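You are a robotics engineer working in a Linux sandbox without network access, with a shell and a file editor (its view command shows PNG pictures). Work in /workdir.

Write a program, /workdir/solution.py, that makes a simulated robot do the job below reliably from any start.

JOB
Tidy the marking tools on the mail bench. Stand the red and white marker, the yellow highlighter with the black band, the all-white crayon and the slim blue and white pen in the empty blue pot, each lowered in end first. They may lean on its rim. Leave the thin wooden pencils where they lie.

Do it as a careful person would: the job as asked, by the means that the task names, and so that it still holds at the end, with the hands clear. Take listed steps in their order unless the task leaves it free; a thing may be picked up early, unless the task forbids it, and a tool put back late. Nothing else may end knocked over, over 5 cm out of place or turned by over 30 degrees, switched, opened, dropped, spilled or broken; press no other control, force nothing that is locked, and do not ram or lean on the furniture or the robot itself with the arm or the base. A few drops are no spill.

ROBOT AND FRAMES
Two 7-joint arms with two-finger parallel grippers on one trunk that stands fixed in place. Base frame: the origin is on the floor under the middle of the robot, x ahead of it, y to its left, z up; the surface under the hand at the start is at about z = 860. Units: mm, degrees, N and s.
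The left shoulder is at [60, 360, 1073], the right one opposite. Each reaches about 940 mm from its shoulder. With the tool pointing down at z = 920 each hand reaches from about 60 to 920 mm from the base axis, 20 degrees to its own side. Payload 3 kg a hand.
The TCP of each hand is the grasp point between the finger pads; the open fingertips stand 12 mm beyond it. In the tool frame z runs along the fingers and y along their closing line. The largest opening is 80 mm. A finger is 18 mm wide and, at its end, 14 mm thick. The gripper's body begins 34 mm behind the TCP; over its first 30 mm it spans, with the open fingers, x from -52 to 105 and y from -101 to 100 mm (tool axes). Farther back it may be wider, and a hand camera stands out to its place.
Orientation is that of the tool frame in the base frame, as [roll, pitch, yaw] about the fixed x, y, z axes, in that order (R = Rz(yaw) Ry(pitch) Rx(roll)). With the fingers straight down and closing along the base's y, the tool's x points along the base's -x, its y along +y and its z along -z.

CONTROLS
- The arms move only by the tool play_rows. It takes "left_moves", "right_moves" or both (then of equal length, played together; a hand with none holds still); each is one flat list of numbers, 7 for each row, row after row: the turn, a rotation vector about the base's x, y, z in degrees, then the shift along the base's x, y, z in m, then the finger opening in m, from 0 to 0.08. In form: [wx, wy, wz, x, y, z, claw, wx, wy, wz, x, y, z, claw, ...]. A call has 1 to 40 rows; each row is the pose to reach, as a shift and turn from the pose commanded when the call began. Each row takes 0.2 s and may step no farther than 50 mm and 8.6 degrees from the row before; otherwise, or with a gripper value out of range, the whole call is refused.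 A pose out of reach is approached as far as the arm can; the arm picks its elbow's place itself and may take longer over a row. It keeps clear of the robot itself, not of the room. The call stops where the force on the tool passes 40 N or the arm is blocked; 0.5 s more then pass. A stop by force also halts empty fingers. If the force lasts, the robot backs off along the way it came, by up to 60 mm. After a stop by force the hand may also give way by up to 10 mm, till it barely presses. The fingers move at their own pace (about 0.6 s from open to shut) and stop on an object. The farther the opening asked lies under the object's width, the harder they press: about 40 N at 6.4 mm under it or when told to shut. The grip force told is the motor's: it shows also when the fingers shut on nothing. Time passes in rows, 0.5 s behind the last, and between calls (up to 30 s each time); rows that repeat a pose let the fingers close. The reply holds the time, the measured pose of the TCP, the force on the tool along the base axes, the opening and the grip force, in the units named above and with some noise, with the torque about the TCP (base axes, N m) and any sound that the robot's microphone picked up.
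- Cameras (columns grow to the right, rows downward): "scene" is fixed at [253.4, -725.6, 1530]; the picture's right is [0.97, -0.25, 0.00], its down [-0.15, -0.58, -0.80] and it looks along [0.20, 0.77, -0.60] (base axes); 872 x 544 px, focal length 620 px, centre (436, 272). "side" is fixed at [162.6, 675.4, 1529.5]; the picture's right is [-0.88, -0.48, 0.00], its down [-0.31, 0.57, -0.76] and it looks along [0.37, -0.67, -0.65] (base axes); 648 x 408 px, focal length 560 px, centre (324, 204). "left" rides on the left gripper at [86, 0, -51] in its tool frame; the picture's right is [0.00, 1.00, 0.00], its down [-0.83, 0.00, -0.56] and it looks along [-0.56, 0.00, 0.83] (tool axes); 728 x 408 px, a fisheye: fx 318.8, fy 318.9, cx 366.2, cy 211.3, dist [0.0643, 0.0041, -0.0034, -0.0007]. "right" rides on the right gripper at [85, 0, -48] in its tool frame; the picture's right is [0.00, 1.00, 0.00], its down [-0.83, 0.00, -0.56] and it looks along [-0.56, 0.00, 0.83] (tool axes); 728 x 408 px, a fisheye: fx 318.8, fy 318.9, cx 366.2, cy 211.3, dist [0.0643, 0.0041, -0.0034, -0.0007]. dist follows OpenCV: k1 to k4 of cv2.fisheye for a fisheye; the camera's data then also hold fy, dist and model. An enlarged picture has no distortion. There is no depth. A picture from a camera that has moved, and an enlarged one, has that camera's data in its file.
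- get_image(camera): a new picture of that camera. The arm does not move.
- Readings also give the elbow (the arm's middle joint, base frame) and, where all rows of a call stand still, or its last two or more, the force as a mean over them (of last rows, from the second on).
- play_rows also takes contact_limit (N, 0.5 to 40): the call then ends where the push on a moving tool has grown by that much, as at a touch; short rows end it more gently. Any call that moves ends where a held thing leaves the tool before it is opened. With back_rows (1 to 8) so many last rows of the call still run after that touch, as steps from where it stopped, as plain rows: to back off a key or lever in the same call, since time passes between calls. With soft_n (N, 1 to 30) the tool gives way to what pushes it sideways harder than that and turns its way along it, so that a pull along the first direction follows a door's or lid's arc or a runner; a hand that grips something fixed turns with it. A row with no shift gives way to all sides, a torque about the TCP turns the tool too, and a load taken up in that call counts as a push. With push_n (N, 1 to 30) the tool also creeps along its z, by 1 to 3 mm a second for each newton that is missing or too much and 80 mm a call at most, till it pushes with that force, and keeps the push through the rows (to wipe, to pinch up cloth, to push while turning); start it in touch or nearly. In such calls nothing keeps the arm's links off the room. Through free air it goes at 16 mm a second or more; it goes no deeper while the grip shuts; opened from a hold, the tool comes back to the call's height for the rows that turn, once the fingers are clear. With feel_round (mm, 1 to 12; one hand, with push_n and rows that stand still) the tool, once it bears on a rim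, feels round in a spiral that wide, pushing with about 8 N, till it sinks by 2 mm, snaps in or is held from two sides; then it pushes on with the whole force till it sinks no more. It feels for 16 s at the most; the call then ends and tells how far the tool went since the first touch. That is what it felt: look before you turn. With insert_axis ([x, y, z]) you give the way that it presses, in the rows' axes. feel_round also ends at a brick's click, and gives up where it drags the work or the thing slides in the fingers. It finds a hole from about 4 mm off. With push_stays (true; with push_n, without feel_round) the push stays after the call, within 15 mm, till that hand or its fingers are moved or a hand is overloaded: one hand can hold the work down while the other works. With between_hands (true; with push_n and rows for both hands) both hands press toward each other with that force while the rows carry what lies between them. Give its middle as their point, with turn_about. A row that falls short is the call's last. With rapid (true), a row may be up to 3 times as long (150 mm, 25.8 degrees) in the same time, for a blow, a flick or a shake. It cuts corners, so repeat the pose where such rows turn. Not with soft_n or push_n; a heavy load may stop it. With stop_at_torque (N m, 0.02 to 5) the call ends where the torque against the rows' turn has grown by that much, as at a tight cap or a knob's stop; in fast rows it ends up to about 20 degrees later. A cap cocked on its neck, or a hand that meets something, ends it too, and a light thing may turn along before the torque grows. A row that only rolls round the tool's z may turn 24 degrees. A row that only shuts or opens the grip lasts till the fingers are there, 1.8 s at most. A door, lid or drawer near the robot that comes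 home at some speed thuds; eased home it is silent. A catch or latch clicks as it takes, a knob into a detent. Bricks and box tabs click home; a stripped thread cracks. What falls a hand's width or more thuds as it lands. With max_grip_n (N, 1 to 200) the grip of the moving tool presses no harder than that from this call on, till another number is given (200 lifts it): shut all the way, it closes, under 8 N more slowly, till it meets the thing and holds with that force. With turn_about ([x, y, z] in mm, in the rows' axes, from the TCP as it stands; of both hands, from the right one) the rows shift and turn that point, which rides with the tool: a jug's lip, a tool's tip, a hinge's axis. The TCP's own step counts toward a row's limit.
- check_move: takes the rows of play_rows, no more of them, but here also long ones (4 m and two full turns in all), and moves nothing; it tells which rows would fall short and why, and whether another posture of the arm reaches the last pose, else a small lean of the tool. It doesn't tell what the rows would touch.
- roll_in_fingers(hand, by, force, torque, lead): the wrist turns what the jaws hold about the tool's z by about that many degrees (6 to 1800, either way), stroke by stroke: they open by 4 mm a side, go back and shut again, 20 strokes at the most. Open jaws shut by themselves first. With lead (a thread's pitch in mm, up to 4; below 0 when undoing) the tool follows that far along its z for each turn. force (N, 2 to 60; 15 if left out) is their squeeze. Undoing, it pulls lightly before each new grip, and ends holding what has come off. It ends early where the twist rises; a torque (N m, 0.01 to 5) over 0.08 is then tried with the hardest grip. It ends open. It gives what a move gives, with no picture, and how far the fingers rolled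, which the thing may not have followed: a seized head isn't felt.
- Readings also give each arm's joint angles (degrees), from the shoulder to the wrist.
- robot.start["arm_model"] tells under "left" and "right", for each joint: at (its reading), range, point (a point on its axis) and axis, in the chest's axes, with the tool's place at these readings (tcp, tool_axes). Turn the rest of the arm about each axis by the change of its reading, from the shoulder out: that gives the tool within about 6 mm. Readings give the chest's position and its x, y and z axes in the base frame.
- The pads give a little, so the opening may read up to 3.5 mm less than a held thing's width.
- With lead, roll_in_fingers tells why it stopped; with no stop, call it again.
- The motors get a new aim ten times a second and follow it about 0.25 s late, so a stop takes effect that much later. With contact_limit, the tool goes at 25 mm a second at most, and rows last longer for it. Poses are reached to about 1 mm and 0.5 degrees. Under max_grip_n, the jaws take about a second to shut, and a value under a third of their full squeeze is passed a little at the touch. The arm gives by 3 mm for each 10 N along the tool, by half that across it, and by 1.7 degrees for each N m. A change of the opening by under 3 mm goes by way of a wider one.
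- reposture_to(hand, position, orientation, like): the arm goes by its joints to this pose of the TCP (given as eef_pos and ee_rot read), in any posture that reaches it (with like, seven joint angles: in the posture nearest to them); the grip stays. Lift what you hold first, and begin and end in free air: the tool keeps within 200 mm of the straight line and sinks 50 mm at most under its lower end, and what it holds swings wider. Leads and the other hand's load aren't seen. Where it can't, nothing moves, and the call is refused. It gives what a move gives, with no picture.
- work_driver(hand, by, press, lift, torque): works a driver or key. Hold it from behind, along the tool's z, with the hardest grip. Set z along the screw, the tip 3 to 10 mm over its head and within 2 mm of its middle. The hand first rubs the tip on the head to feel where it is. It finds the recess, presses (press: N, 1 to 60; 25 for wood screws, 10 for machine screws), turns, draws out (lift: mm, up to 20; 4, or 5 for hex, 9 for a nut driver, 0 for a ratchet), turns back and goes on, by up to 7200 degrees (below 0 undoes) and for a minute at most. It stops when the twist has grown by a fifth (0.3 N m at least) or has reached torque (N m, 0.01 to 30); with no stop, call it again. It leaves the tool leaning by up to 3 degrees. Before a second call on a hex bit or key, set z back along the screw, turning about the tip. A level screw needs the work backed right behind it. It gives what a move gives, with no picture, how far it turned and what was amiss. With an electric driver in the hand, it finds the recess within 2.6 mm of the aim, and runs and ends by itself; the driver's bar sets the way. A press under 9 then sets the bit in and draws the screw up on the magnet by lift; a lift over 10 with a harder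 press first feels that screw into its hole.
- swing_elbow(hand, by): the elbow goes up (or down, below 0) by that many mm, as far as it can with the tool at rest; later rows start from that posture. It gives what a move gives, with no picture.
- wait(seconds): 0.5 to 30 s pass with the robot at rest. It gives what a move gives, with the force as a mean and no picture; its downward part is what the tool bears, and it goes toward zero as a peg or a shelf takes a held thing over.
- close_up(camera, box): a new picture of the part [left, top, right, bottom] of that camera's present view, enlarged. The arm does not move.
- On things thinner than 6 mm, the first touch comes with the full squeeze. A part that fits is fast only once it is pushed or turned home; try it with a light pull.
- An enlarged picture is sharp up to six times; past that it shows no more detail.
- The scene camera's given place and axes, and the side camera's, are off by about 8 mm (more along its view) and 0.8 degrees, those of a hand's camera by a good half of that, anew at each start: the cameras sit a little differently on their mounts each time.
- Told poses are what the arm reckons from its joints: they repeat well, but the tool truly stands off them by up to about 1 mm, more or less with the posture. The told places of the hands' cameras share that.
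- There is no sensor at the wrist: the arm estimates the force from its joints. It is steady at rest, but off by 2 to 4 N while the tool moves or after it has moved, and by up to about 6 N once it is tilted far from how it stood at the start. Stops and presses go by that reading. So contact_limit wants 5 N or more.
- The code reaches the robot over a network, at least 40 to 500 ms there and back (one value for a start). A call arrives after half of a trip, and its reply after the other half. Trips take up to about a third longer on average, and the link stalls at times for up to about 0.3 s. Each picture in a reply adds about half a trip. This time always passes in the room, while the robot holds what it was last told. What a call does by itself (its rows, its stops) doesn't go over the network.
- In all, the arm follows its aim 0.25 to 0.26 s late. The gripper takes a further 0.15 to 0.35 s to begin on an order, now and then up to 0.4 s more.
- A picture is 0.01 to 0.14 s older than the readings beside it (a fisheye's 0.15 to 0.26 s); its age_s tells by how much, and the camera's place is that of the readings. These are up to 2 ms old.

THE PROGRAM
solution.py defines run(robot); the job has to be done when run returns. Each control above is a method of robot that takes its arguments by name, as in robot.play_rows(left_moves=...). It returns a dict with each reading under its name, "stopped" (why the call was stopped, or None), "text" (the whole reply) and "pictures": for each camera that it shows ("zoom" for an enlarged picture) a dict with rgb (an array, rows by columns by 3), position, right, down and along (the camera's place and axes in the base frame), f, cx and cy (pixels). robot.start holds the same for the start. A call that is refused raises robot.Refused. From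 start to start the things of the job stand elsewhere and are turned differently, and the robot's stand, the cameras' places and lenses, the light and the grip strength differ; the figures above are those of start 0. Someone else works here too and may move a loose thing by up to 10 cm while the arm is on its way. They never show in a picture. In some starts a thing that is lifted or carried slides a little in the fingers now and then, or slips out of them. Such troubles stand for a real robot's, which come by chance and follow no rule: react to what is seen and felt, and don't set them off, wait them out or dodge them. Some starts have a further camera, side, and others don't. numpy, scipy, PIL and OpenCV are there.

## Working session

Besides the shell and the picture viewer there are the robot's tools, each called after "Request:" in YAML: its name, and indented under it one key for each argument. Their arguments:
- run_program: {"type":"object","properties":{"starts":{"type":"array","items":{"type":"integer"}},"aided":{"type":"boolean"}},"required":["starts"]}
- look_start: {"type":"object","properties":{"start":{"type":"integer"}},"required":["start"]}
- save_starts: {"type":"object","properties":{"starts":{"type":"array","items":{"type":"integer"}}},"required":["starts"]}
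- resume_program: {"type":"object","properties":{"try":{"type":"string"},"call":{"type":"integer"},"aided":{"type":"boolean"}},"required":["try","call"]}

Start 0 reads:
time: 0.0
left_eef_pos: [609.5, 270.1, 1197.9]
left_ee_rot: [179.9, -0.1, 179.9]
left_wrist_force: [0.0, 0.0, 0.0]
left_torque: [0.0, 0.0, 0.0]
left_width: 80.1
left_gripper_force: 0.1
left_joint angles: [3.2, -1.0, 6.1, 101.0, 0.0, 80.2, 9.2]
left_elbow: [135.9, 346.9, 1390.1]
right_eef_pos: [618.8, -192.7, 1265.7]
right_ee_rot: [180.0, 0.0, 179.9]
right_wrist_force: [0.0, 0.0, 0.0]
right_torque: [0.0, 0.0, 0.0]
right_width: 80.1
right_gripper_force: 0.0
right_joint angles: [11.4, 5.8, 5.7, 82.5, -0.6, 91.7, 17.2]
right_elbow: [170.1, -329.0, 1379.0]
chest position: [0.1, 0.1, 1072.9]
chest axes: [[1.0, -0.0004, 0.0], [0.0004, 1.0, 0.0], [0.0, 0.0, 1.0]]
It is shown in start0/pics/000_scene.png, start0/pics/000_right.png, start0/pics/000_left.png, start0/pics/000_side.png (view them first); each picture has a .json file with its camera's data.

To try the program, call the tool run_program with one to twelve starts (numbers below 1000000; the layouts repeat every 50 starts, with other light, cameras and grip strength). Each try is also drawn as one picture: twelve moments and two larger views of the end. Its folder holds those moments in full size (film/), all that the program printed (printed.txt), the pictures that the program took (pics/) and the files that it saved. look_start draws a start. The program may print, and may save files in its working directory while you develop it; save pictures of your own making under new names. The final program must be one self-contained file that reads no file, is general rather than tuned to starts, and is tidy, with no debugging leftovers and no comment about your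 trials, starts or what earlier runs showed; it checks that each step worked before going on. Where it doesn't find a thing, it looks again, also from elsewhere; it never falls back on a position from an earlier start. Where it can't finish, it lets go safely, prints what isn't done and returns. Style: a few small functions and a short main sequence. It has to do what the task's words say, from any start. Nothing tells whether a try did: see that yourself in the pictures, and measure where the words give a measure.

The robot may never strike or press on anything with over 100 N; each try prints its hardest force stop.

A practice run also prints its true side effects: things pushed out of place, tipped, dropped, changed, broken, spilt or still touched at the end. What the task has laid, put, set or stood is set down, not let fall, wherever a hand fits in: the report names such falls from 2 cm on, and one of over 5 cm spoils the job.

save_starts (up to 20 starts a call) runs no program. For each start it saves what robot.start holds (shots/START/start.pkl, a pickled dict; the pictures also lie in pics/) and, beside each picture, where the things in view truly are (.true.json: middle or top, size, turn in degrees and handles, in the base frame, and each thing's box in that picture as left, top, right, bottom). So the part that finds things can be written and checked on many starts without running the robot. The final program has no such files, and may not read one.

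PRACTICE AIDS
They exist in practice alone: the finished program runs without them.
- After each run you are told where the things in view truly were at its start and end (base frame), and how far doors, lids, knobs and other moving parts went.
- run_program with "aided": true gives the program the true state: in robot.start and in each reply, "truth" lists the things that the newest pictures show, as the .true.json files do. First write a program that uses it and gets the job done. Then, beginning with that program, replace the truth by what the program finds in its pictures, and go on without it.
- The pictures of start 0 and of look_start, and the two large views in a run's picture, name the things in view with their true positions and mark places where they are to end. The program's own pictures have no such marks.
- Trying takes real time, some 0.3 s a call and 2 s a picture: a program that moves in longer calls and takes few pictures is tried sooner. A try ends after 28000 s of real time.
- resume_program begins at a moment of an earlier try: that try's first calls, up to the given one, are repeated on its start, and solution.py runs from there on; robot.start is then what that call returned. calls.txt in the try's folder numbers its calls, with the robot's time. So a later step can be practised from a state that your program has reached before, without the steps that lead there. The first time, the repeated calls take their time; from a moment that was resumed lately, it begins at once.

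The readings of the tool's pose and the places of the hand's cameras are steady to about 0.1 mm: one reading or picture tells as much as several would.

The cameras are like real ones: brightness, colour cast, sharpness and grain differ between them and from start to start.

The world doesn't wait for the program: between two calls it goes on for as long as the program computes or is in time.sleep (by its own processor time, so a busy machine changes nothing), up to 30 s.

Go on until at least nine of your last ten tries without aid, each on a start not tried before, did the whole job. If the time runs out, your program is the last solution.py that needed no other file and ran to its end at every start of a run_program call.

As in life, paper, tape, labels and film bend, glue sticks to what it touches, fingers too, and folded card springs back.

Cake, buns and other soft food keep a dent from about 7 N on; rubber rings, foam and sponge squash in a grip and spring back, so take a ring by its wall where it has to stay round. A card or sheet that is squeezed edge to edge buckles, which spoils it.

```bash
cd /workdir; ls -laR . | head -50; cat start0/pics/*.json; nproc; python3 -c "import cv2,scipy,numpy,sys;print(cv2.__version__,scipy.__version__,numpy.__version__,sys.version)"; pip list 2>/dev/null
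```

```text
.:
total 16
drwxr-xr-x  4 agent agent 4096 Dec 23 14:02 .
drwxr-xr-x 22 root  root  4096 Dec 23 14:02 ..
drwxr-xr-x  2 agent agent 4096 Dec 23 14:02 pics
drwxr-xr-x  3 agent agent 4096 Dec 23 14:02 start0

./pics:
total 8
drwxr-xr-x 2 agent agent 4096 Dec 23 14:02 .
drwxr-xr-x 4 agent agent 4096 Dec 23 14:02 ..

./start0:
total 12
drwxr-xr-x 3 agent agent 4096 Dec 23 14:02 .
drwxr-xr-x 4 agent agent 4096 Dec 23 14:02 ..
drwxr-xr-x 2 agent agent 4096 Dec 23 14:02 pics

./start0/pics:
total 1924
drwxr-xr-x 2 agent agent   4096 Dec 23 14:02 .
drwxr-xr-x 3 agent agent   4096 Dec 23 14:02 ..
-rw-r--r-- 1 agent agent    269 Jan  1  1970 000_left.json
-rw-r--r-- 1 agent agent 395597 Jan  1  1970 000_left.png
-rw-r--r-- 1 agent agent    272 Jan  1  1970 000_right.json
-rw-r--r-- 1 agent agent 439901 Jan  1  1970 000_right.png
-rw-r--r-- 1 agent agent    196 Jan  1  1970 000_scene.json
-rw-r--r-- 1 agent agent 690794 Jan  1  1970 000_scene.png
-rw-r--r-- 1 agent agent    197 Jan  1  1970 000_side.json
-rw-r--r-- 1 agent agent 410867 Jan  1  1970 000_side.png
{"position": [522.4, 270.1, 1248.8], "right": [0.0007, 1.0, -0.0], "down": [0.8281, -0.0006, 0.5606], "along": [0.5606, -0.0003, -0.8281], "f": 318.8, "cx": 366.2, "cy": 211.3, "fy": 318.9, "dist": [0.0643, 0.0041, -0.0034, -0.0007], "model": "fisheye", "age_s": 0.208}{"position": [533.4, -192.1, 1314.0], "right": [0.0008, 1.0, -0.0022], "down": [0.8269, 0.0006, 0.5624], "along": [0.5624, -0.0023, -0.8269], "f": 318.8, "cx": 366.2, "cy": 211.3, "fy": 318.9, "dist": [0.0643, 0.0041, -0.0034, -0.0007], "model": "fisheye", "age_s": 0.226}{"position": [253.4, -725.6, 1530.0], "right": [0.9691, -0.2468, 0.0], "down": [-0.1485, -0.583, -0.7988], "along": [0.1971, 0.7741, -0.6016], "f": 620.1, "cx": 436.0, "cy": 272.0,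 "age_s": 0.055}{"position": [162.6, 675.4, 1529.5], "right": [-0.8771, -0.4803, 0.0], "down": [-0.3117, 0.5691, -0.7609], "along": [0.3655, -0.6674, -0.6489], "f": 560.5, "cx": 324.0, "cy": 204.0, "age_s": 0.054}2
4.12.0 1.16.1 2.3.5 3.13.15 (main, Aug  5 2026, 12:25:43) [GCC 15.3.0]
```

View /workdir/start0/pics/000_scene.png

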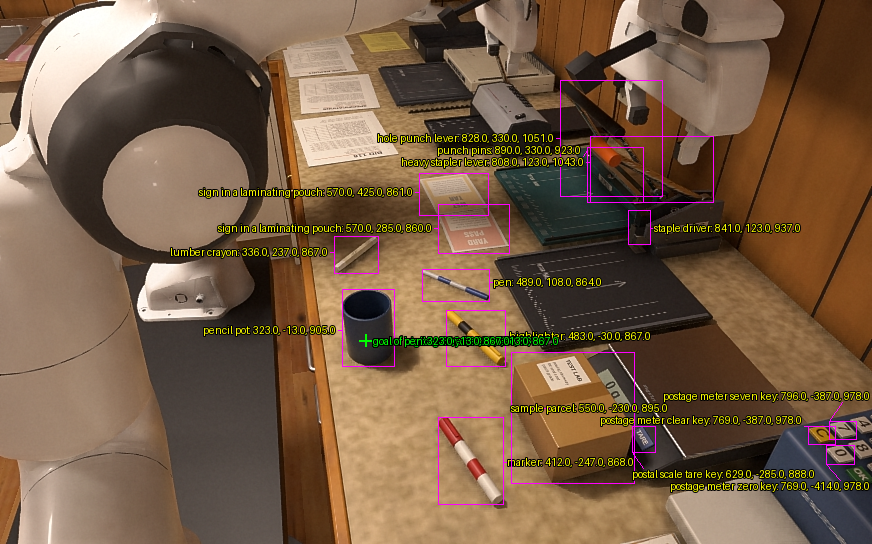

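View /workdir/start0/pics/000_right.png

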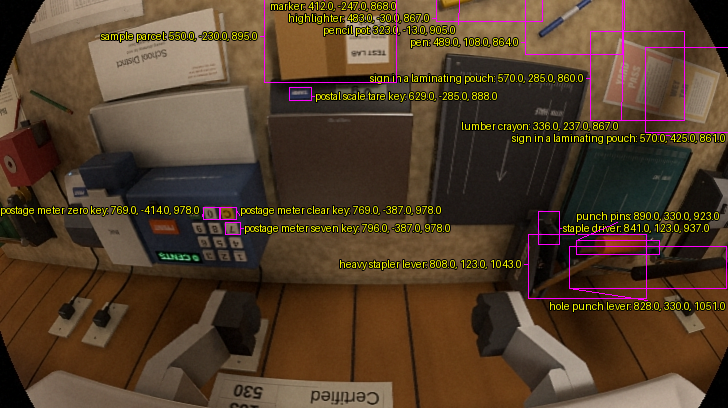

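View /workdir/start0/pics/000_left.png

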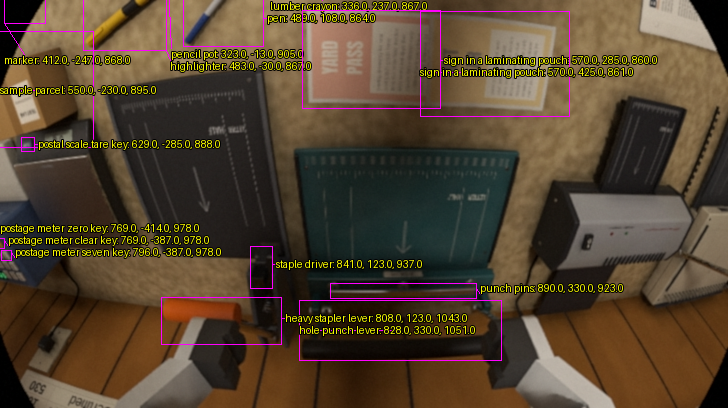

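View /workdir/start0/pics/000_side.png

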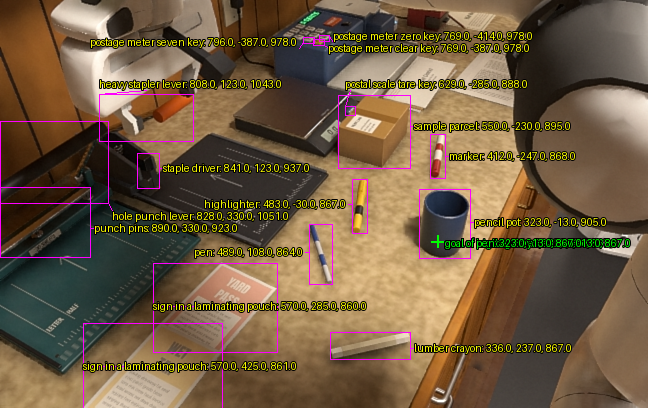

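Request:
save_starts:
  starts: [0,1,2,3,4,5,6,7,8,9,10,11,12,13,14,15,16,17,18,19]

```text
shots/0: start.pkl, pics/000_scene.true.json, pics/000_right.true.json, pics/000_left.true.json, pics/000_side.true.json
shots/1: start.pkl, pics/000_scene.true.json, pics/000_right.true.json, pics/000_left.true.json, pics/000_side.true.json
shots/2: start.pkl, pics/000_scene.true.json, pics/000_right.true.json, pics/000_left.true.json, pics/000_side.true.json
shots/3: start.pkl, pics/000_scene.true.json, pics/000_right.true.json, pics/000_left.true.json, pics/000_side.true.json
shots/4: start.pkl, pics/000_scene.true.json, pics/000_right.true.json, pics/000_left.true.json, pics/000_side.true.json
shots/5: start.pkl, pics/000_scene.true.json, pics/000_right.true.json, pics/000_left.true.json, pics/000_side.true.json
shots/6: start.pkl, pics/000_scene.true.json, pics/000_right.true.json, pics/000_left.true.json, pics/000_side.true.json
shots/7: start.pkl, pics/000_scene.true.json, pics/000_right.true.json, pics/000_left.true.json, pics/000_side.true.json
shots/8: start.pkl, pics/000_scene.true.json, pics/000_right.true.json, pics/000_left.true.json, pics/000_side.true.json
shots/9: start.pkl, pics/000_scene.true.json, pics/000_right.true.json, pics/000_left.true.json, pics/000_side.true.json
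shots/10: start.pkl, pics/000_scene.true.json, pics/000_right.true.json, pics/000_left.true.json, pics/000_side.true.json
shots/11: start.pkl, pics/000_scene.true.json, pics/000_right.true.json, pics/000_left.true.json, pics/000_side.true.json
shots/12: start.pkl, pics/000_scene.true.json, pics/000_right.true.json, pics/000_left.true.json, pics/000_side.true.json
shots/13: start.pkl, pics/000_scene.true.json, pics/000_right.true.json, pics/000_left.true.json, pics/000_side.true.json
shots/14: start.pkl, pics/000_scene.true.json, pics/000_right.true.json, pics/000_left.true.json, pics/000_side.true.json
shots/15: start.pkl, pics/000_scene.true.json, pics/000_right.true.json, pics/000_left.true.json, pics/000_side.true.json
shots/16: start.pkl, pics/000_scene.true.json, pics/000_right.true.json, pics/000_left.true.json, pics/000_side.true.json
shots/17: start.pkl, pics/000_scene.true.json, pics/000_right.true.json, pics/000_left.true.json, pics/000_side.true.json
shots/18: start.pkl, pics/000_scene.true.json, pics/000_right.true.json, pics/000_left.true.json, pics/000_side.true.json
shots/19: start.pkl, pics/000_scene.true.json, pics/000_right.true.json, pics/000_left.true.json, pics/000_side.true.json
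```

```bash
cd /workdir; ls -la shots/1 shots/1/pics; cat shots/0/pics/000_scene.true.json; python3 -c "
import pickle
s=pickle.load(open('shots/0/start.pkl','rb'))
for k,v in s.items():
    if k=='pictures':
        for c,p in v.items(): print(c,{a:(b if a!='rgb' else b.shape) for a,b in p.items()})
    else: print(k,':',v)
"
```

```text
shots/1:
total 3924
drwxr-xr-x  3 agent agent    4096 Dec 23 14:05 .
drwxr-xr-x 22 agent agent    4096 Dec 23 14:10 ..
drwxr-xr-x  2 agent agent    4096 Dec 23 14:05 pics
-rw-r--r--  1 agent agent 4003578 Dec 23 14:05 start.pkl

shots/1/pics:
total 2020
drwxr-xr-x 2 agent agent   4096 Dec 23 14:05 .
drwxr-xr-x 3 agent agent   4096 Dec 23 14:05 ..
-rw-r--r-- 1 agent agent    271 Jan  1  1970 000_left.json
-rw-r--r-- 1 agent agent 484558 Jan  1  1970 000_left.png
-rw-r--r-- 1 agent agent   3100 Jan  1  1970 000_left.true.json
-rw-r--r-- 1 agent agent    273 Jan  1  1970 000_right.json
-rw-r--r-- 1 agent agent 436382 Jan  1  1970 000_right.png
-rw-r--r-- 1 agent agent   3087 Jan  1  1970 000_right.true.json
-rw-r--r-- 1 agent agent    197 Jan  1  1970 000_scene.json
-rw-r--r-- 1 agent agent 662598 Jan  1  1970 000_scene.png
-rw-r--r-- 1 agent agent   2919 Jan  1  1970 000_scene.true.json
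-rw-r--r-- 1 agent agent    196 Jan  1  1970 000_side.json
-rw-r--r-- 1 agent agent 435919 Jan  1  1970 000_side.png
-rw-r--r-- 1 agent agent   3002 Jan  1  1970 000_side.true.json
{"time_s": 0.0, "things": [{"name": "marker", "centre": [412.0, -247.0, 868.0], "size": [135.0, 13.0, 16.0], "yaw": 105.0, "tilt": 0, "foot_top_z": [860.0, 876.0], "box": [438, 417, 503, 504]}, {"name": "pencil pot", "centre": [323.0, -13.0, 905.0], "size": [72.0, 72.0, 90.0], "yaw": -148.0, "tilt": 0, "foot_top_z": [860.0, 950.0], "box": [342, 289, 394, 366]}, {"name": "highlighter", "centre": [483.0, -30.0, 867.0], "size": [135.0, 12.0, 15.0], "yaw": -69.0, "tilt": 0, "foot_top_z": [860.0, 875.0], "box": [446, 310, 505, 366]}, {"name": "lumber crayon", "centre": [336.0, 237.0, 867.0], "size": [115.0, 13.0, 15.0], "yaw": 43.0, "tilt": 0, "foot_top_z": [860.0, 875.0], "box": [334, 236, 378, 273]}, {"name": "pen", "centre": [489.0, 108.0, 864.0], "size": [135.0, 7.0, 9.0], "yaw": -48.0, "tilt": 0, "foot_top_z": [860.0, 869.0], "box": [422, 269, 489, 301]}, {"name": "hole punch lever", "centre": [828.0, 330.0, 1051.0], "handles": [[815.0, 330.0, 1067.0]], "moves": "turns", "axis": [0.0, -1.0, 0.0], "pivot": [920.0, 330.0, 933.0], "now": -0.0, "shut_open": [0.0, 36.0], "box": [560, 80, 662, 196]}, {"name": "heavy stapler lever", "centre": [808.0, 123.0, 1043.0], "handles": [[744.0, 123.0, 1080.0]], "moves": "turns", "axis": [0.0, -1.0, 0.0], "pivot": [960.0, 123.0, 955.0], "now": -0.0, "shut_open": [0.0, 24.0], "box": [590, 136, 713, 202]}, {"name": "sign in a laminating pouch", "centre": [570.0, 285.0, 860.0], "size": [110.0, 160.0, 1.0], "yaw": 178.0, "tilt": 0, "foot_top_z": [860.0, 861.0], "box": [438, 204, 509, 253]}, {"name": "sign in a laminating pouch", "centre": [570.0, 425.0, 861.0], "size":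 [110.0, 160.0, 1.0], "yaw": -179.0, "tilt": 0, "foot_top_z": [860.0, 862.0], "box": [419, 173, 488, 215]}, {"name": "postage meter clear key", "centre": [769.0, -387.0, 978.0], "handles": [[769.0, -387.0, 980.0]], "moves": "slides", "axis": [0.0, 0.0, -1.0], "now": -0.0, "shut_open": [0.0, 3.0], "box": [808, 426, 835, 444]}, {"name": "sample parcel", "centre": [550.0, -230.0, 895.0], "size": [140.0, 100.0, 70.0], "yaw": -88.0, "tilt": 0, "foot_top_z": [860.0, 930.0], "box": [511, 352, 634, 483]}, {"name": "staple driver", "centre": [841.0, 123.0, 937.0], "moves": "slides", "axis": [0.0, 0.0, -1.0], "now": 0.0, "shut_open": [-1.0, 13.0], "box": [628, 210, 650, 244]}, {"name": "postal scale tare key", "centre": [629.0, -285.0, 888.0], "handles": [[628.0, -285.0, 890.0]], "moves": "slides", "axis": [0.43, 0.0, -0.9], "now": -0.0, "shut_open": [0.0, 3.0], "box": [632, 426, 655, 452]}, {"name": "postage meter seven key", "centre": [796.0, -387.0, 978.0], "handles": [[796.0, -387.0, 980.0]], "moves": "slides", "axis": [0.0, 0.0, -1.0], "now": -0.0, "shut_open": [0.0, 3.0], "box": [829, 421, 856, 439]}, {"name": "postage meter zero key", "centre": [769.0, -414.0, 978.0], "handles": [[769.0, -414.0, 980.0]], "moves": "slides", "axis": [0.0, 0.0, -1.0], "now": -0.0, "shut_open": [0.0, 3.0], "box": [826, 445, 854, 464]}, {"name": "punch pins", "centre": [890.0, 330.0, 923.0], "moves": "slides", "axis": [0.0, 0.0, -1.0], "now": 0.0, "shut_open": [-1.0, 14.0], "box": [587, 147, 643, 202]}]}stopped : None
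text : time: 0.0
left_eef_pos: [609.5, 270.1, 1197.9]
left_ee_rot: [179.9, -0.1, 179.9]
left_wrist_force: [0.0, 0.0, 0.0]
left_torque: [0.0, 0.0, 0.0]
left_width: 80.1
left_gripper_force: 0.1
left_joint angles: [3.2, -1.0, 6.1, 101.0, 0.0, 80.2, 9.2]
left_elbow: [135.9, 346.9, 1390.1]
right_eef_pos: [618.8, -192.7, 1265.7]
right_ee_rot: [180.0, 0.0, 179.9]
right_wrist_force: [0.0, 0.0, 0.0]
right_torque: [0.0, 0.0, 0.0]
right_width: 80.1
right_gripper_force: 0.0
right_joint angles: [11.4, 5.8, 5.7, 82.5, -0.6, 91.7, 17.2]
right_elbow: [170.1, -329.0, 1379.0]
chest position: [0.1, 0.1, 1072.9]
chest axes: [[1.0, -0.0004, 0.0], [0.0004, 1.0, 0.0], [0.0, 0.0, 1.0]]
time : 0.0
left_eef_pos : [609.5, 270.1, 1197.9]
left_ee_rot : [179.9, -0.1, 179.9]
left_wrist_force : [0.0, 0.0, 0.0]
left_torque : [0.0, 0.0, 0.0]
left_width : 80.1
left_gripper_force : 0.1
left_joint angles : [3.2, -1.0, 6.1, 101.0, 0.0, 80.2, 9.2]
left_elbow : [135.9, 346.9, 1390.1]
right_eef_pos : [618.8, -192.7, 1265.7]
right_ee_rot : [180.0, 0.0, 179.9]
right_wrist_force : [0.0, 0.0, 0.0]
right_torque : [0.0, 0.0, 0.0]
right_width : 80.1
right_gripper_force : 0.0
right_joint angles : [11.4, 5.8, 5.7, 82.5, -0.6, 91.7, 17.2]
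right_elbow : [170.1, -329.0, 1379.0]
chest position : [0.1, 0.1, 1072.9]
chest axes : [[1.0, -0.0004, 0.0], [0.0004, 1.0, 0.0], [0.0, 0.0, 1.0]]
scene {'position': array([ 253.4, -725.6, 1530. ]), 'right': array([ 0.9691, -0.2468,  0.    ]), 'down': array([-0.1485, -0.583 , -0.7988]), 'along': array([ 0.1971,  0.7741, -0.6016]), 'f': 620.1, 'cx': 436.0, 'cy': 272.0, 'age_s': 0.055, 'rgb': (544, 872, 3)}
right {'position': array([ 533.4, -192.1, 1314. ]), 'right': array([ 8.0e-04,  1.0e+00, -2.2e-03]), 'down': array([8.269e-01, 6.000e-04, 5.624e-01]), 'along': array([ 0.5624, -0.0023, -0.8269]), 'f': 318.8, 'cx': 366.2, 'cy': 211.3, 'fy': 318.9, 'dist': array([ 0.0643,  0.0041, -0.0034, -0.0007]), 'model': 'fisheye', 'age_s': 0.226, 'rgb': (408, 728, 3)}
left {'position': array([ 522.4,  270.1, 1248.8]), 'right': array([ 7.e-04,  1.e+00, -0.e+00]), 'down': array([ 8.281e-01, -6.000e-04,  5.606e-01]), 'along': array([ 5.606e-01, -3.000e-04, -8.281e-01]), 'f': 318.8, 'cx': 366.2, 'cy': 211.3, 'fy': 318.9, 'dist': array([ 0.0643,  0.0041, -0.0034, -0.0007]), 'model': 'fisheye', 'age_s': 0.208, 'rgb': (408, 728, 3)}
side {'position': array([ 162.6,  675.4, 1529.5]), 'right': array([-0.8771, -0.4803,  0.    ]), 'down': array([-0.3117,  0.5691, -0.7609]), 'along': array([ 0.3655, -0.6674, -0.6489]), 'f': 560.5, 'cx': 324.0, 'cy': 204.0, 'age_s': 0.054, 'rgb': (408, 648, 3)}
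arm_model : {'left': {'at': [3.18, -1.04, 6.07, 101.0, 0.04, 80.16, 9.18], 'range': [[-164.0, 164.0], [-99.0, 99.0], [-164.0, 164.0], [6.0, 174.0], [-164.0, 164.0], [-33.0, 179.0], [-209.0, 119.0]], 'point': [[60.0, 360.0, 0.0], [60.0, 360.0, 0.0], [54.3, 360.3, 315.9], [135.7, 347.1, 317.4], [523.1, 284.0, 332.2], [523.1, 284.0, 332.2], [609.7, 270.1, 225.0]], 'axis': [[0.0, 0.0, -1.0], [0.0554, 0.9985, 0.0], [0.0181, -0.001, -0.9998], [0.1606, 0.987, 0.0019], [-0.9722, 0.1578, 0.1731], [0.1604, 0.987, 0.0012], [0.002, -0.0015, 1.0]], 'slides': [False, False, False, False, False, False, False], 'tcp': [609.5, 270.2, 125.0], 'tool_axes': [[-1.0, 0.0009, 0.002], [0.0009, 1.0, 0.0015], [-0.002, 0.0015, -1.0]]}, 'right': {'at': [11.44, 5.83, 5.7, 82.53, -0.61, 91.67, 17.15], 'range': [[-164.0, 164.0], [-99.0, 99.0], [-164.0, 164.0], [6.0, 174.0], [-164.0, 164.0], [-33.0, 179.0], [-209.0, 119.0]], 'point': [[60.0, -360.0, 0.0], [60.0, -360.0, 0.0], [91.4, -353.6, 314.4], [169.9, -329.4, 306.0], [534.7, -218.1, 399.7], [534.7, -218.1, 399.7], [618.8, -192.3, 292.7]], 'axis': [[0.0, 0.0, 1.0], [-0.1983, 0.9801, 0.0], [0.0995, 0.0201, 0.9948], [-0.2941, 0.9557, 0.0101], [0.9554, 0.2937, 0.0291], [-0.2938, 0.9559, -0.0005], [0.0001, -0.0005, -1.0]], 'slides': [False, False, False, False, False, False, False], 'tcp': [618.8, -192.4, 192.7], 'tool_axes': [[-1.0, 0.0012, -0.0001], [0.0012, 1.0, -0.0005], [0.0001, -0.0005, -1.0]]}}
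```

```bash
cd /workdir; cat > lib_dev.py <<'E'
import pickle, json, glob, numpy as np
NAMES=['marker','highlighter','lumber crayon','pen','pencil pot','sample parcel']
def load(s):
    st=pickle.load(open(f'shots/{s}/start.pkl','rb'))
    T={}
    for f in glob.glob(f'shots/{s}/pics/*.true.json'):
        for t in json.load(open(f))['things']: T[t['name']]=t
    return st,T
E
python3 -c "
from lib_dev import *
for s in range(20):
    st,T=load(s)
    print(s,list(st['pictures']),st['left_eef_pos'],st['left_ee_rot'],st['right_eef_pos'],st['right_ee_rot'],st['chest position'],st['pictures']['scene']['position'],st['pictures']['scene']['f'])
    for n in NAMES:
        t=T.get(n)
        print('    ',n,t and (t['centre'],t['size'],t['yaw'],t['tilt'],t['foot_top_z']))
    print('     other',[n for n in T if n not in NAMES and 'size' in T[n]])
"
python3 -c "
from PIL import Image
for k in range(5):
    W=Image.new('RGB',(1744,1088))
    for i in range(4):
        W.paste(Image.open(f'shots/{k*4+i}/pics/000_scene.png'),((i%2)*872,(i//2)*544))
    W.save(f'pics/m{k}.png')
"
```

```text
0 ['scene', 'right', 'left', 'side'] [609.5, 270.1, 1197.9] [179.9, -0.1, 179.9] [618.8, -192.7, 1265.7] [180.0, 0.0, 179.9] [0.1, 0.1, 1072.9] [ 253.4 -725.6 1530. ] 620.1
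     marker ([412.0, -247.0, 868.0], [135.0, 13.0, 16.0], 105.0, 0, [860.0, 876.0])
     highlighter ([483.0, -30.0, 867.0], [135.0, 12.0, 15.0], -69.0, 0, [860.0, 875.0])
     lumber crayon ([336.0, 237.0, 867.0], [115.0, 13.0, 15.0], 43.0, 0, [860.0, 875.0])
     pen ([489.0, 108.0, 864.0], [135.0, 7.0, 9.0], -48.0, 0, [860.0, 869.0])
     pencil pot ([323.0, -13.0, 905.0], [72.0, 72.0, 90.0], -148.0, 0, [860.0, 950.0])
     sample parcel ([550.0, -230.0, 895.0], [140.0, 100.0, 70.0], -88.0, 0, [860.0, 930.0])
     other ['sign in a laminating pouch']
1 ['scene', 'right', 'left', 'side'] [575.3, 159.6, 1261.4] [-179.9, 0.0, -180.0] [446.9, -362.8, 1185.0] [180.0, 0.0, -180.0] [-0.2, 0.0, 1072.9] [ 122.4 -734.6 1555.9] 699.6
     marker ([502.0, -38.0, 868.0], [135.0, 13.0, 16.0], -148.0, 0, [860.0, 876.0])
     highlighter ([371.0, -283.0, 867.0], [135.0, 12.0, 15.0], 69.0, 0, [860.0, 875.0])
     lumber crayon ([279.0, -128.0, 867.0], [115.0, 13.0, 15.0], -87.0, 0, [860.0, 875.0])
     pen ([369.0, 168.0, 864.0], [135.0, 7.0, 9.0], -25.0, 0, [860.0, 869.0])
     pencil pot ([391.0, -145.0, 905.0], [72.0, 72.0, 90.0], -179.0, 0, [860.0, 950.0])
     sample parcel ([550.0, -330.0, 895.0], [140.0, 100.0, 70.0], -88.0, 0, [860.0, 930.0])
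     other ['sign in a laminating pouch', 'postal scale', 'sealed letter']
2 ['scene', 'right', 'left', 'side'] [475.4, 226.3, 1230.7] [179.9, 0.0, -180.0] [479.8, -218.3, 1167.3] [-180.0, 0.0, 179.9] [-0.0, 0.2, 1072.9] [ 242.6 -743.3 1449.1] 672.2
     marker ([300.0, -8.0, 868.0], [135.0, 13.0, 16.0], -92.0, 0, [860.0, 876.0])
     highlighter ([490.0, -246.0, 867.0], [135.0, 12.0, 15.0], -119.0, 0, [860.0, 875.0])
     lumber crayon ([346.0, -32.0, 867.0], [115.0, 13.0, 15.0], 75.0, 0, [860.0, 875.0])
     pen ([420.0, 169.0, 864.0], [135.0, 7.0, 9.0], 6.0, 0, [860.0, 869.0])
     pencil pot ([529.0, 31.0, 905.0], [72.0, 72.0, 90.0], -110.0, 0, [860.0, 950.0])
     sample parcel ([600.0, -280.0, 895.0], [140.0, 100.0, 70.0], -88.0, 0, [860.0, 930.0])
     other ['sign in a laminating pouch', 'postal scale']
3 ['scene', 'right', 'left', 'side'] [575.9, 245.2, 1231.6] [180.0, 0.0, 179.9] [618.7, -266.5, 1241.3] [-180.0, 0.0, 179.9] [-0.1, 0.0, 1073.0] [ 281.7  726.3 1547.2] 650.9
     marker ([457.0, -161.0, 868.0], [135.0, 13.0, 16.0], 79.0, 0, [860.0, 876.0])
     highlighter ([612.0, -256.0, 867.0], [135.0, 12.0, 15.0], -180.0, 0, [860.0, 875.0])
     lumber crayon ([551.0, 264.0, 867.0], [115.0, 13.0, 15.0], 169.0, 0, [860.0, 875.0])
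     pen ([649.0, 249.0, 864.0], [135.0, 7.0, 9.0], 110.0, 0, [860.0, 869.0])
     pencil pot ([630.0, -120.0, 905.0], [72.0, 72.0, 90.0], -23.0, 0, [860.0, 950.0])
     sample parcel ([750.0, -180.0, 895.0], [140.0, 100.0, 70.0], -88.0, 0, [860.0, 930.0])
     other ['sign in a laminating pouch', 'sealed letter']
4 ['scene', 'right', 'left', 'side'] [584.1, 260.1, 1233.4] [180.0, 0.0, 179.9] [490.0, -213.2, 1175.2] [179.9, 0.0, -180.0] [-0.2, -0.1, 1073.1] [ 508.8  642.5 1734. ] 530.0
     marker ([471.0, 55.0, 868.0], [135.0, 13.0, 16.0], 76.0, 0, [860.0, 876.0])
     highlighter ([285.0, -422.0, 867.0], [135.0, 12.0, 15.0], 173.0, 0, [860.0, 875.0])
     lumber crayon ([329.0, -65.0, 867.0], [115.0, 13.0, 15.0], -176.0, 0, [860.0, 875.0])
     pen ([338.0, 363.0, 864.0], [135.0, 7.0, 9.0], -129.0, 0, [860.0, 869.0])
     pencil pot ([350.0, 183.0, 905.0], [72.0, 72.0, 90.0], -100.0, 0, [860.0, 950.0])
     sample parcel ([550.0, -280.0, 895.0], [140.0, 100.0, 70.0], -88.0, 0, [860.0, 930.0])
     other ['sign in a laminating pouch', 'postal scale']
5 ['scene', 'right', 'left', 'side'] [486.6, 223.8, 1223.8] [180.0, 0.0, 180.0] [486.9, -205.2, 1253.2] [-180.0, 0.0, -180.0] [0.1, -0.2, 1073.1] [ 350.6  761.6 1519.4] 586.6
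     marker ([339.0, -200.0, 868.0], [135.0, 13.0, 16.0], 94.0, 0, [860.0, 876.0])
     highlighter ([359.0, -353.0, 867.0], [135.0, 12.0, 15.0], 58.0, 0, [860.0, 875.0])
     lumber crayon ([542.0, 80.0, 867.0], [115.0, 13.0, 15.0], 98.0, 0, [860.0, 875.0])
     pen ([458.0, 303.0, 864.0], [135.0, 7.0, 9.0], -40.0, 0, [860.0, 869.0])
     pencil pot ([347.0, 136.0, 905.0], [72.0, 72.0, 90.0], 151.0, 0, [860.0, 950.0])
     sample parcel ([600.0, -280.0, 895.0], [140.0, 100.0, 70.0], -88.0, 0, [860.0, 930.0])
     other ['sign in a laminating pouch']
6 ['scene', 'right', 'left', 'side'] [578.4, 300.7, 1199.1] [-180.0, 0.0, -180.0] [559.0, -214.2, 1247.7] [-180.0, 0.0, 180.0] [-0.1, -0.1, 1073.0] [ 301.1 -801.8 1656. ] 505.1
     marker ([375.0, 45.0, 868.0], [135.0, 13.0, 16.0], 169.0, 0, [860.0, 876.0])
     highlighter ([375.0, -444.0, 867.0], [135.0, 12.0, 15.0], 74.0, 0, [860.0, 875.0])
     lumber crayon ([455.0, 175.0, 867.0], [115.0, 13.0, 15.0], 161.0, 0, [860.0, 875.0])
     pen ([387.0, 386.0, 864.0], [135.0, 7.0, 9.0], 33.0, 0, [860.0, 869.0])
     pencil pot ([481.0, -41.0, 905.0], [72.0, 72.0, 90.0], 134.0, 0, [860.0, 950.0])
     sample parcel ([550.0, -280.0, 895.0], [140.0, 100.0, 70.0], -88.0, 0, [860.0, 930.0])
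     other ['sign in a laminating pouch', 'postal scale', 'hole punch']
7 ['scene', 'right', 'left', 'side'] [579.1, 233.4, 1173.6] [180.0, 0.0, 180.0] [467.4, -212.4, 1164.0] [180.0, 0.0, 180.0] [0.1, 0.1, 1073.0] [  84.5 -940.5 1938.5] 747.3
     marker ([273.0, -68.0, 868.0], [135.0, 13.0, 16.0], 73.0, 0, [860.0, 876.0])
     highlighter ([417.0, -359.0, 867.0], [135.0, 12.0, 15.0], -113.0, 0, [860.0, 875.0])
     lumber crayon ([494.0, 34.0, 867.0], [115.0, 13.0, 15.0], -44.0, 0, [860.0, 875.0])
     pen ([449.0, 294.0, 864.0], [135.0, 7.0, 9.0], 138.0, 0, [860.0, 869.0])
     pencil pot ([318.0, 109.0, 905.0], [72.0, 72.0, 90.0], -154.0, 0, [860.0, 950.0])
     sample parcel ([550.0, -330.0, 895.0], [140.0, 100.0, 70.0], -88.0, 0, [860.0, 930.0])
     other ['sign in a laminating pouch', 'hole punch', 'postal scale']
8 ['scene', 'right', 'left', 'side'] [568.6, 192.6, 1253.5] [-180.0, 0.0, 179.9] [610.9, -280.2, 1250.4] [180.0, 0.0, -180.0] [0.1, 0.1, 1073.1] [ 281.8  698.5 1564.5] 537.4
     marker ([359.0, -179.0, 868.0], [135.0, 13.0, 16.0], -149.0, 0, [860.0, 876.0])
     highlighter ([474.0, -438.0, 867.0], [135.0, 12.0, 15.0], -63.0, 0, [860.0, 875.0])
     lumber crayon ([509.0, 186.0, 867.0], [115.0, 13.0, 15.0], -116.0, 0, [860.0, 875.0])
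     pen ([371.0, 315.0, 864.0], [135.0, 7.0, 9.0], 174.0, 0, [860.0, 869.0])
     pencil pot ([533.0, -109.0, 905.0], [72.0, 72.0, 90.0], -9.0, 0, [860.0, 950.0])
     sample parcel ([600.0, -330.0, 895.0], [140.0, 100.0, 70.0], -88.0, 0, [860.0, 930.0])
     other ['sign in a laminating pouch', 'postal scale']
9 ['scene', 'right', 'left', 'side'] [556.3, 61.0, 1268.0] [180.0, 0.0, -180.0] [431.7, -329.1, 1209.4] [180.0, -0.1, 180.0] [0.0, -0.0, 1073.0] [ 394.6  492.1 1684.2] 604.4
     marker ([340.0, -320.0, 868.0], [135.0, 13.0, 16.0], -148.0, 0, [860.0, 876.0])
     highlighter ([384.0, -228.0, 867.0], [135.0, 12.0, 15.0], -154.0, 0, [860.0, 875.0])
     lumber crayon ([459.0, 160.0, 867.0], [115.0, 13.0, 15.0], -119.0, 0, [860.0, 875.0])
     pen ([284.0, 45.0, 864.0], [135.0, 7.0, 9.0], -89.0, 0, [860.0, 869.0])
     pencil pot ([363.0, -83.0, 905.0], [72.0, 72.0, 90.0], -95.0, 0, [860.0, 950.0])
     sample parcel ([550.0, -330.0, 895.0], [140.0, 100.0, 70.0], -88.0, 0, [860.0, 930.0])
     other ['sign in a laminating pouch', 'postal scale']
10 ['scene', 'right', 'left', 'side'] [639.6, 175.1, 1228.7] [-180.0, 0.0, -180.0] [618.8, -325.0, 1250.7] [180.0, 0.2, 179.9] [0.0, -0.2, 1072.9] [ 546.   726.8 1616.8] 597.1
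     marker ([431.0, -292.0, 868.0], [135.0, 13.0, 16.0], 65.0, 0, [860.0, 876.0])
     highlighter ([329.0, -297.0, 867.0], [135.0, 12.0, 15.0], 47.0, 0, [860.0, 875.0])
     lumber crayon ([372.0, -51.0, 867.0], [115.0, 13.0, 15.0], 22.0, 0, [860.0, 875.0])
     pen ([329.0, 355.0, 864.0], [135.0, 7.0, 9.0], 42.0, 0, [860.0, 869.0])
     pencil pot ([471.0, 105.0, 905.0], [72.0, 72.0, 90.0], -97.0, 0, [860.0, 950.0])
     sample parcel ([550.0, -280.0, 895.0], [140.0, 100.0, 70.0], -88.0, 0, [860.0, 930.0])
     other []
11 ['scene', 'right', 'left', 'side'] [599.0, 260.2, 1191.9] [179.9, 0.1, 179.9] [573.3, -229.3, 1212.3] [180.0, 0.0, 180.0] [-0.1, -0.2, 1073.0] [ 368.   684.6 1573.8] 566.0
     marker ([454.0, -119.0, 868.0], [135.0, 13.0, 16.0], -27.0, 0, [860.0, 876.0])
     highlighter ([374.0, -289.0, 867.0], [135.0, 12.0, 15.0], 137.0, 0, [860.0, 875.0])
     lumber crayon ([309.0, 315.0, 867.0], [115.0, 13.0, 15.0], 42.0, 0, [860.0, 875.0])
     pen ([465.0, 167.0, 864.0], [135.0, 7.0, 9.0], 98.0, 0, [860.0, 869.0])
     pencil pot ([368.0, 141.0, 905.0], [72.0, 72.0, 90.0], 101.0, 0, [860.0, 950.0])
     sample parcel ([550.0, -280.0, 895.0], [140.0, 100.0, 70.0], -88.0, 0, [860.0, 930.0])
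     other ['sign in a laminating pouch', 'postal scale']
12 ['scene', 'right', 'left', 'side'] [505.4, 347.3, 1224.4] [180.0, 0.0, 179.9] [551.7, -188.8, 1167.0] [180.0, 0.0, -180.0] [-0.0, -0.1, 1072.8] [ 206.2  729.6 1607.6] 590.4
     marker ([269.0, -63.0, 868.0], [135.0, 13.0, 16.0], -88.0, 0, [860.0, 876.0])
     highlighter ([394.0, -189.0, 867.0], [135.0, 12.0, 15.0], -38.0, 0, [860.0, 875.0])
     lumber crayon ([502.0, -14.0, 867.0], [115.0, 13.0, 15.0], -43.0, 0, [860.0, 875.0])
     pen ([333.0, 369.0, 864.0], [135.0, 7.0, 9.0], -42.0, 0, [860.0, 869.0])
     pencil pot ([327.0, 116.0, 905.0], [72.0, 72.0, 90.0], -50.0, 0, [860.0, 950.0])
     sample parcel ([550.0, -280.0, 895.0], [140.0, 100.0, 70.0], -88.0, 0, [860.0, 930.0])
     other ['postal scale', 'sign in a laminating pouch']
13 ['scene', 'right', 'left', 'side'] [593.9, 355.0, 1235.5] [180.0, 0.0, -180.0] [560.3, -125.7, 1217.8] [-180.0, 0.0, 179.9] [-0.1, 0.0, 1073.0] [ 477.5 -835.5 1857.6] 747.3
     marker ([322.0, 47.0, 868.0], [135.0, 13.0, 16.0], 69.0, 0, [860.0, 876.0])
     highlighter ([395.0, -208.0, 867.0], [135.0, 12.0, 15.0], 65.0, 0, [860.0, 875.0])
     lumber crayon ([443.0, 397.0, 867.0], [115.0, 13.0, 15.0], 106.0, 0, [860.0, 875.0])
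     pen ([536.0, 174.0, 864.0], [135.0, 7.0, 9.0], 70.0, 0, [860.0, 869.0])
     pencil pot ([499.0, 40.0, 905.0], [72.0, 72.0, 90.0], -79.0, 0, [860.0, 950.0])
     sample parcel ([600.0, -230.0, 895.0], [140.0, 100.0, 70.0], -88.0, 0, [860.0, 930.0])
     other ['sign in a laminating pouch', 'postal scale']
14 ['scene', 'right', 'left', 'side'] [558.5, 184.4, 1176.1] [180.0, 0.0, -180.0] [465.2, -337.3, 1197.8] [-179.9, 0.0, 180.0] [-0.1, -0.1, 1073.1] [ 881.5 -613.2 2084.2] 747.3
     marker ([555.0, -214.0, 868.0], [135.0, 13.0, 16.0], -85.0, 0, [860.0, 876.0])
     highlighter ([393.0, -449.0, 867.0], [135.0, 12.0, 15.0], -66.0, 0, [860.0, 875.0])
     lumber crayon ([364.0, 218.0, 867.0], [115.0, 13.0, 15.0], 93.0, 0, [860.0, 875.0])
     pen ([596.0, 110.0, 864.0], [135.0, 7.0, 9.0], 85.0, 0, [860.0, 869.0])
     pencil pot ([512.0, -51.0, 905.0], [72.0, 72.0, 90.0], 166.0, 0, [860.0, 950.0])
     sample parcel ([650.0, -380.0, 895.0], [140.0, 100.0, 70.0], -88.0, 0, [860.0, 930.0])
     other ['sign in a laminating pouch']
15 ['scene', 'right', 'left', 'side'] [532.1, 131.1, 1229.4] [180.0, 0.0, -180.0] [463.9, -390.8, 1175.0] [180.0, 0.0, 180.0] [-0.0, -0.0, 1073.1] [ 187.3 -732.6 1670.2] 521.6
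     marker ([448.0, -180.0, 868.0], [135.0, 13.0, 16.0], -104.0, 0, [860.0, 876.0])
     highlighter ([335.0, -421.0, 867.0], [135.0, 12.0, 15.0], -85.0, 0, [860.0, 875.0])
     lumber crayon ([494.0, -3.0, 867.0], [115.0, 13.0, 15.0], -103.0, 0, [860.0, 875.0])
     pen ([362.0, 208.0, 864.0], [135.0, 7.0, 9.0], -23.0, 0, [860.0, 869.0])
     pencil pot ([283.0, -93.0, 905.0], [72.0, 72.0, 90.0], -60.0, 0, [860.0, 950.0])
     sample parcel ([550.0, -330.0, 895.0], [140.0, 100.0, 70.0], -88.0, 0, [860.0, 930.0])
     other ['sign in a laminating pouch', 'sealed letter']
16 ['scene', 'right', 'left', 'side'] [603.6, 353.4, 1241.3] [-180.0, 0.0, 179.9] [630.3, -221.8, 1170.1] [-180.0, 0.0, 179.9] [-0.0, -0.2, 1072.7] [ 153.8  771.1 1506.8] 669.4
     marker ([315.0, 27.0, 868.0], [135.0, 13.0, 16.0], -76.0, 0, [860.0, 876.0])
     highlighter ([349.0, -360.0, 867.0], [135.0, 12.0, 15.0], 29.0, 0, [860.0, 875.0])
     lumber crayon ([546.0, 66.0, 867.0], [115.0, 13.0, 15.0], -2.0, 0, [860.0, 875.0])
     pen ([462.0, 320.0, 864.0], [135.0, 7.0, 9.0], -98.0, 0, [860.0, 869.0])
     pencil pot ([382.0, 274.0, 905.0], [72.0, 72.0, 90.0], 34.0, 0, [860.0, 950.0])
     sample parcel ([600.0, -230.0, 895.0], [140.0, 100.0, 70.0], -88.0, 0, [860.0, 930.0])
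     other ['postal scale']
17 ['scene', 'right', 'left', 'side'] [441.2, 302.2, 1262.5] [180.0, 0.0, 180.0] [597.7, -205.0, 1262.4] [-180.0, 0.0, 179.9] [0.1, -0.2, 1073.0] [ 365.7 -667.6 1667.5] 570.9
     marker ([360.0, -90.0, 868.0], [135.0, 13.0, 16.0], 29.0, 0, [860.0, 876.0])
     highlighter ([365.0, -332.0, 867.0], [135.0, 12.0, 15.0], 113.0, 0, [860.0, 875.0])
     lumber crayon ([436.0, 142.0, 867.0], [115.0, 13.0, 15.0], 179.0, 0, [860.0, 875.0])
     pen ([328.0, 452.0, 864.0], [135.0, 7.0, 9.0], 126.0, 0, [860.0, 869.0])
     pencil pot ([426.0, 34.0, 905.0], [72.0, 72.0, 90.0], -88.0, 0, [860.0, 950.0])
     sample parcel ([550.0, -280.0, 895.0], [140.0, 100.0, 70.0], -88.0, 0, [860.0, 930.0])
     other ['postal scale', 'sign in a laminating pouch']
18 ['scene', 'right', 'left', 'side'] [564.8, 270.9, 1230.9] [-180.0, -0.2, 180.0] [609.0, -240.3, 1226.7] [-179.9, 0.2, -179.6] [-0.1, -0.2, 1073.0] [ 258.7  809.3 1598.6] 560.2
     marker ([409.0, -91.0, 868.0], [135.0, 13.0, 16.0], 170.0, 0, [860.0, 876.0])
     highlighter ([441.0, -308.0, 867.0], [135.0, 12.0, 15.0], -86.0, 0, [860.0, 875.0])
     lumber crayon ([312.0, 44.0, 867.0], [115.0, 13.0, 15.0], -80.0, 0, [860.0, 875.0])
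     pen ([447.0, 406.0, 864.0], [135.0, 7.0, 9.0], -72.0, 0, [860.0, 869.0])
     pencil pot ([453.0, 138.0, 905.0], [72.0, 72.0, 90.0], 166.0, 0, [860.0, 950.0])
     sample parcel ([550.0, -280.0, 895.0], [140.0, 100.0, 70.0], -88.0, 0, [860.0, 930.0])
     other ['postal scale', 'sign in a laminating pouch']
19 ['scene', 'right', 'left', 'side'] [473.6, 337.3, 1169.0] [-180.0, 0.1, 179.9] [591.7, -124.7, 1257.5] [-180.0, 0.0, -180.0] [0.1, 0.1, 1073.0] [ 445.1 -480.7 1731.2] 585.7
     marker ([374.0, -49.0, 868.0], [135.0, 13.0, 16.0], 24.0, 0, [860.0, 876.0])
     highlighter ([270.0, -195.0, 867.0], [135.0, 12.0, 15.0], -107.0, 0, [860.0, 875.0])
     lumber crayon ([334.0, 139.0, 867.0], [115.0, 13.0, 15.0], 154.0, 0, [860.0, 875.0])
     pen ([440.0, 290.0, 864.0], [135.0, 7.0, 9.0], 3.0, 0, [860.0, 869.0])
     pencil pot ([312.0, 239.0, 905.0], [72.0, 72.0, 90.0], 172.0, 0, [860.0, 950.0])
     sample parcel ([550.0, -230.0, 895.0], [140.0, 100.0, 70.0], -88.0, 0, [860.0, 930.0])
     other ['sign in a laminating pouch', 'postal scale']
```

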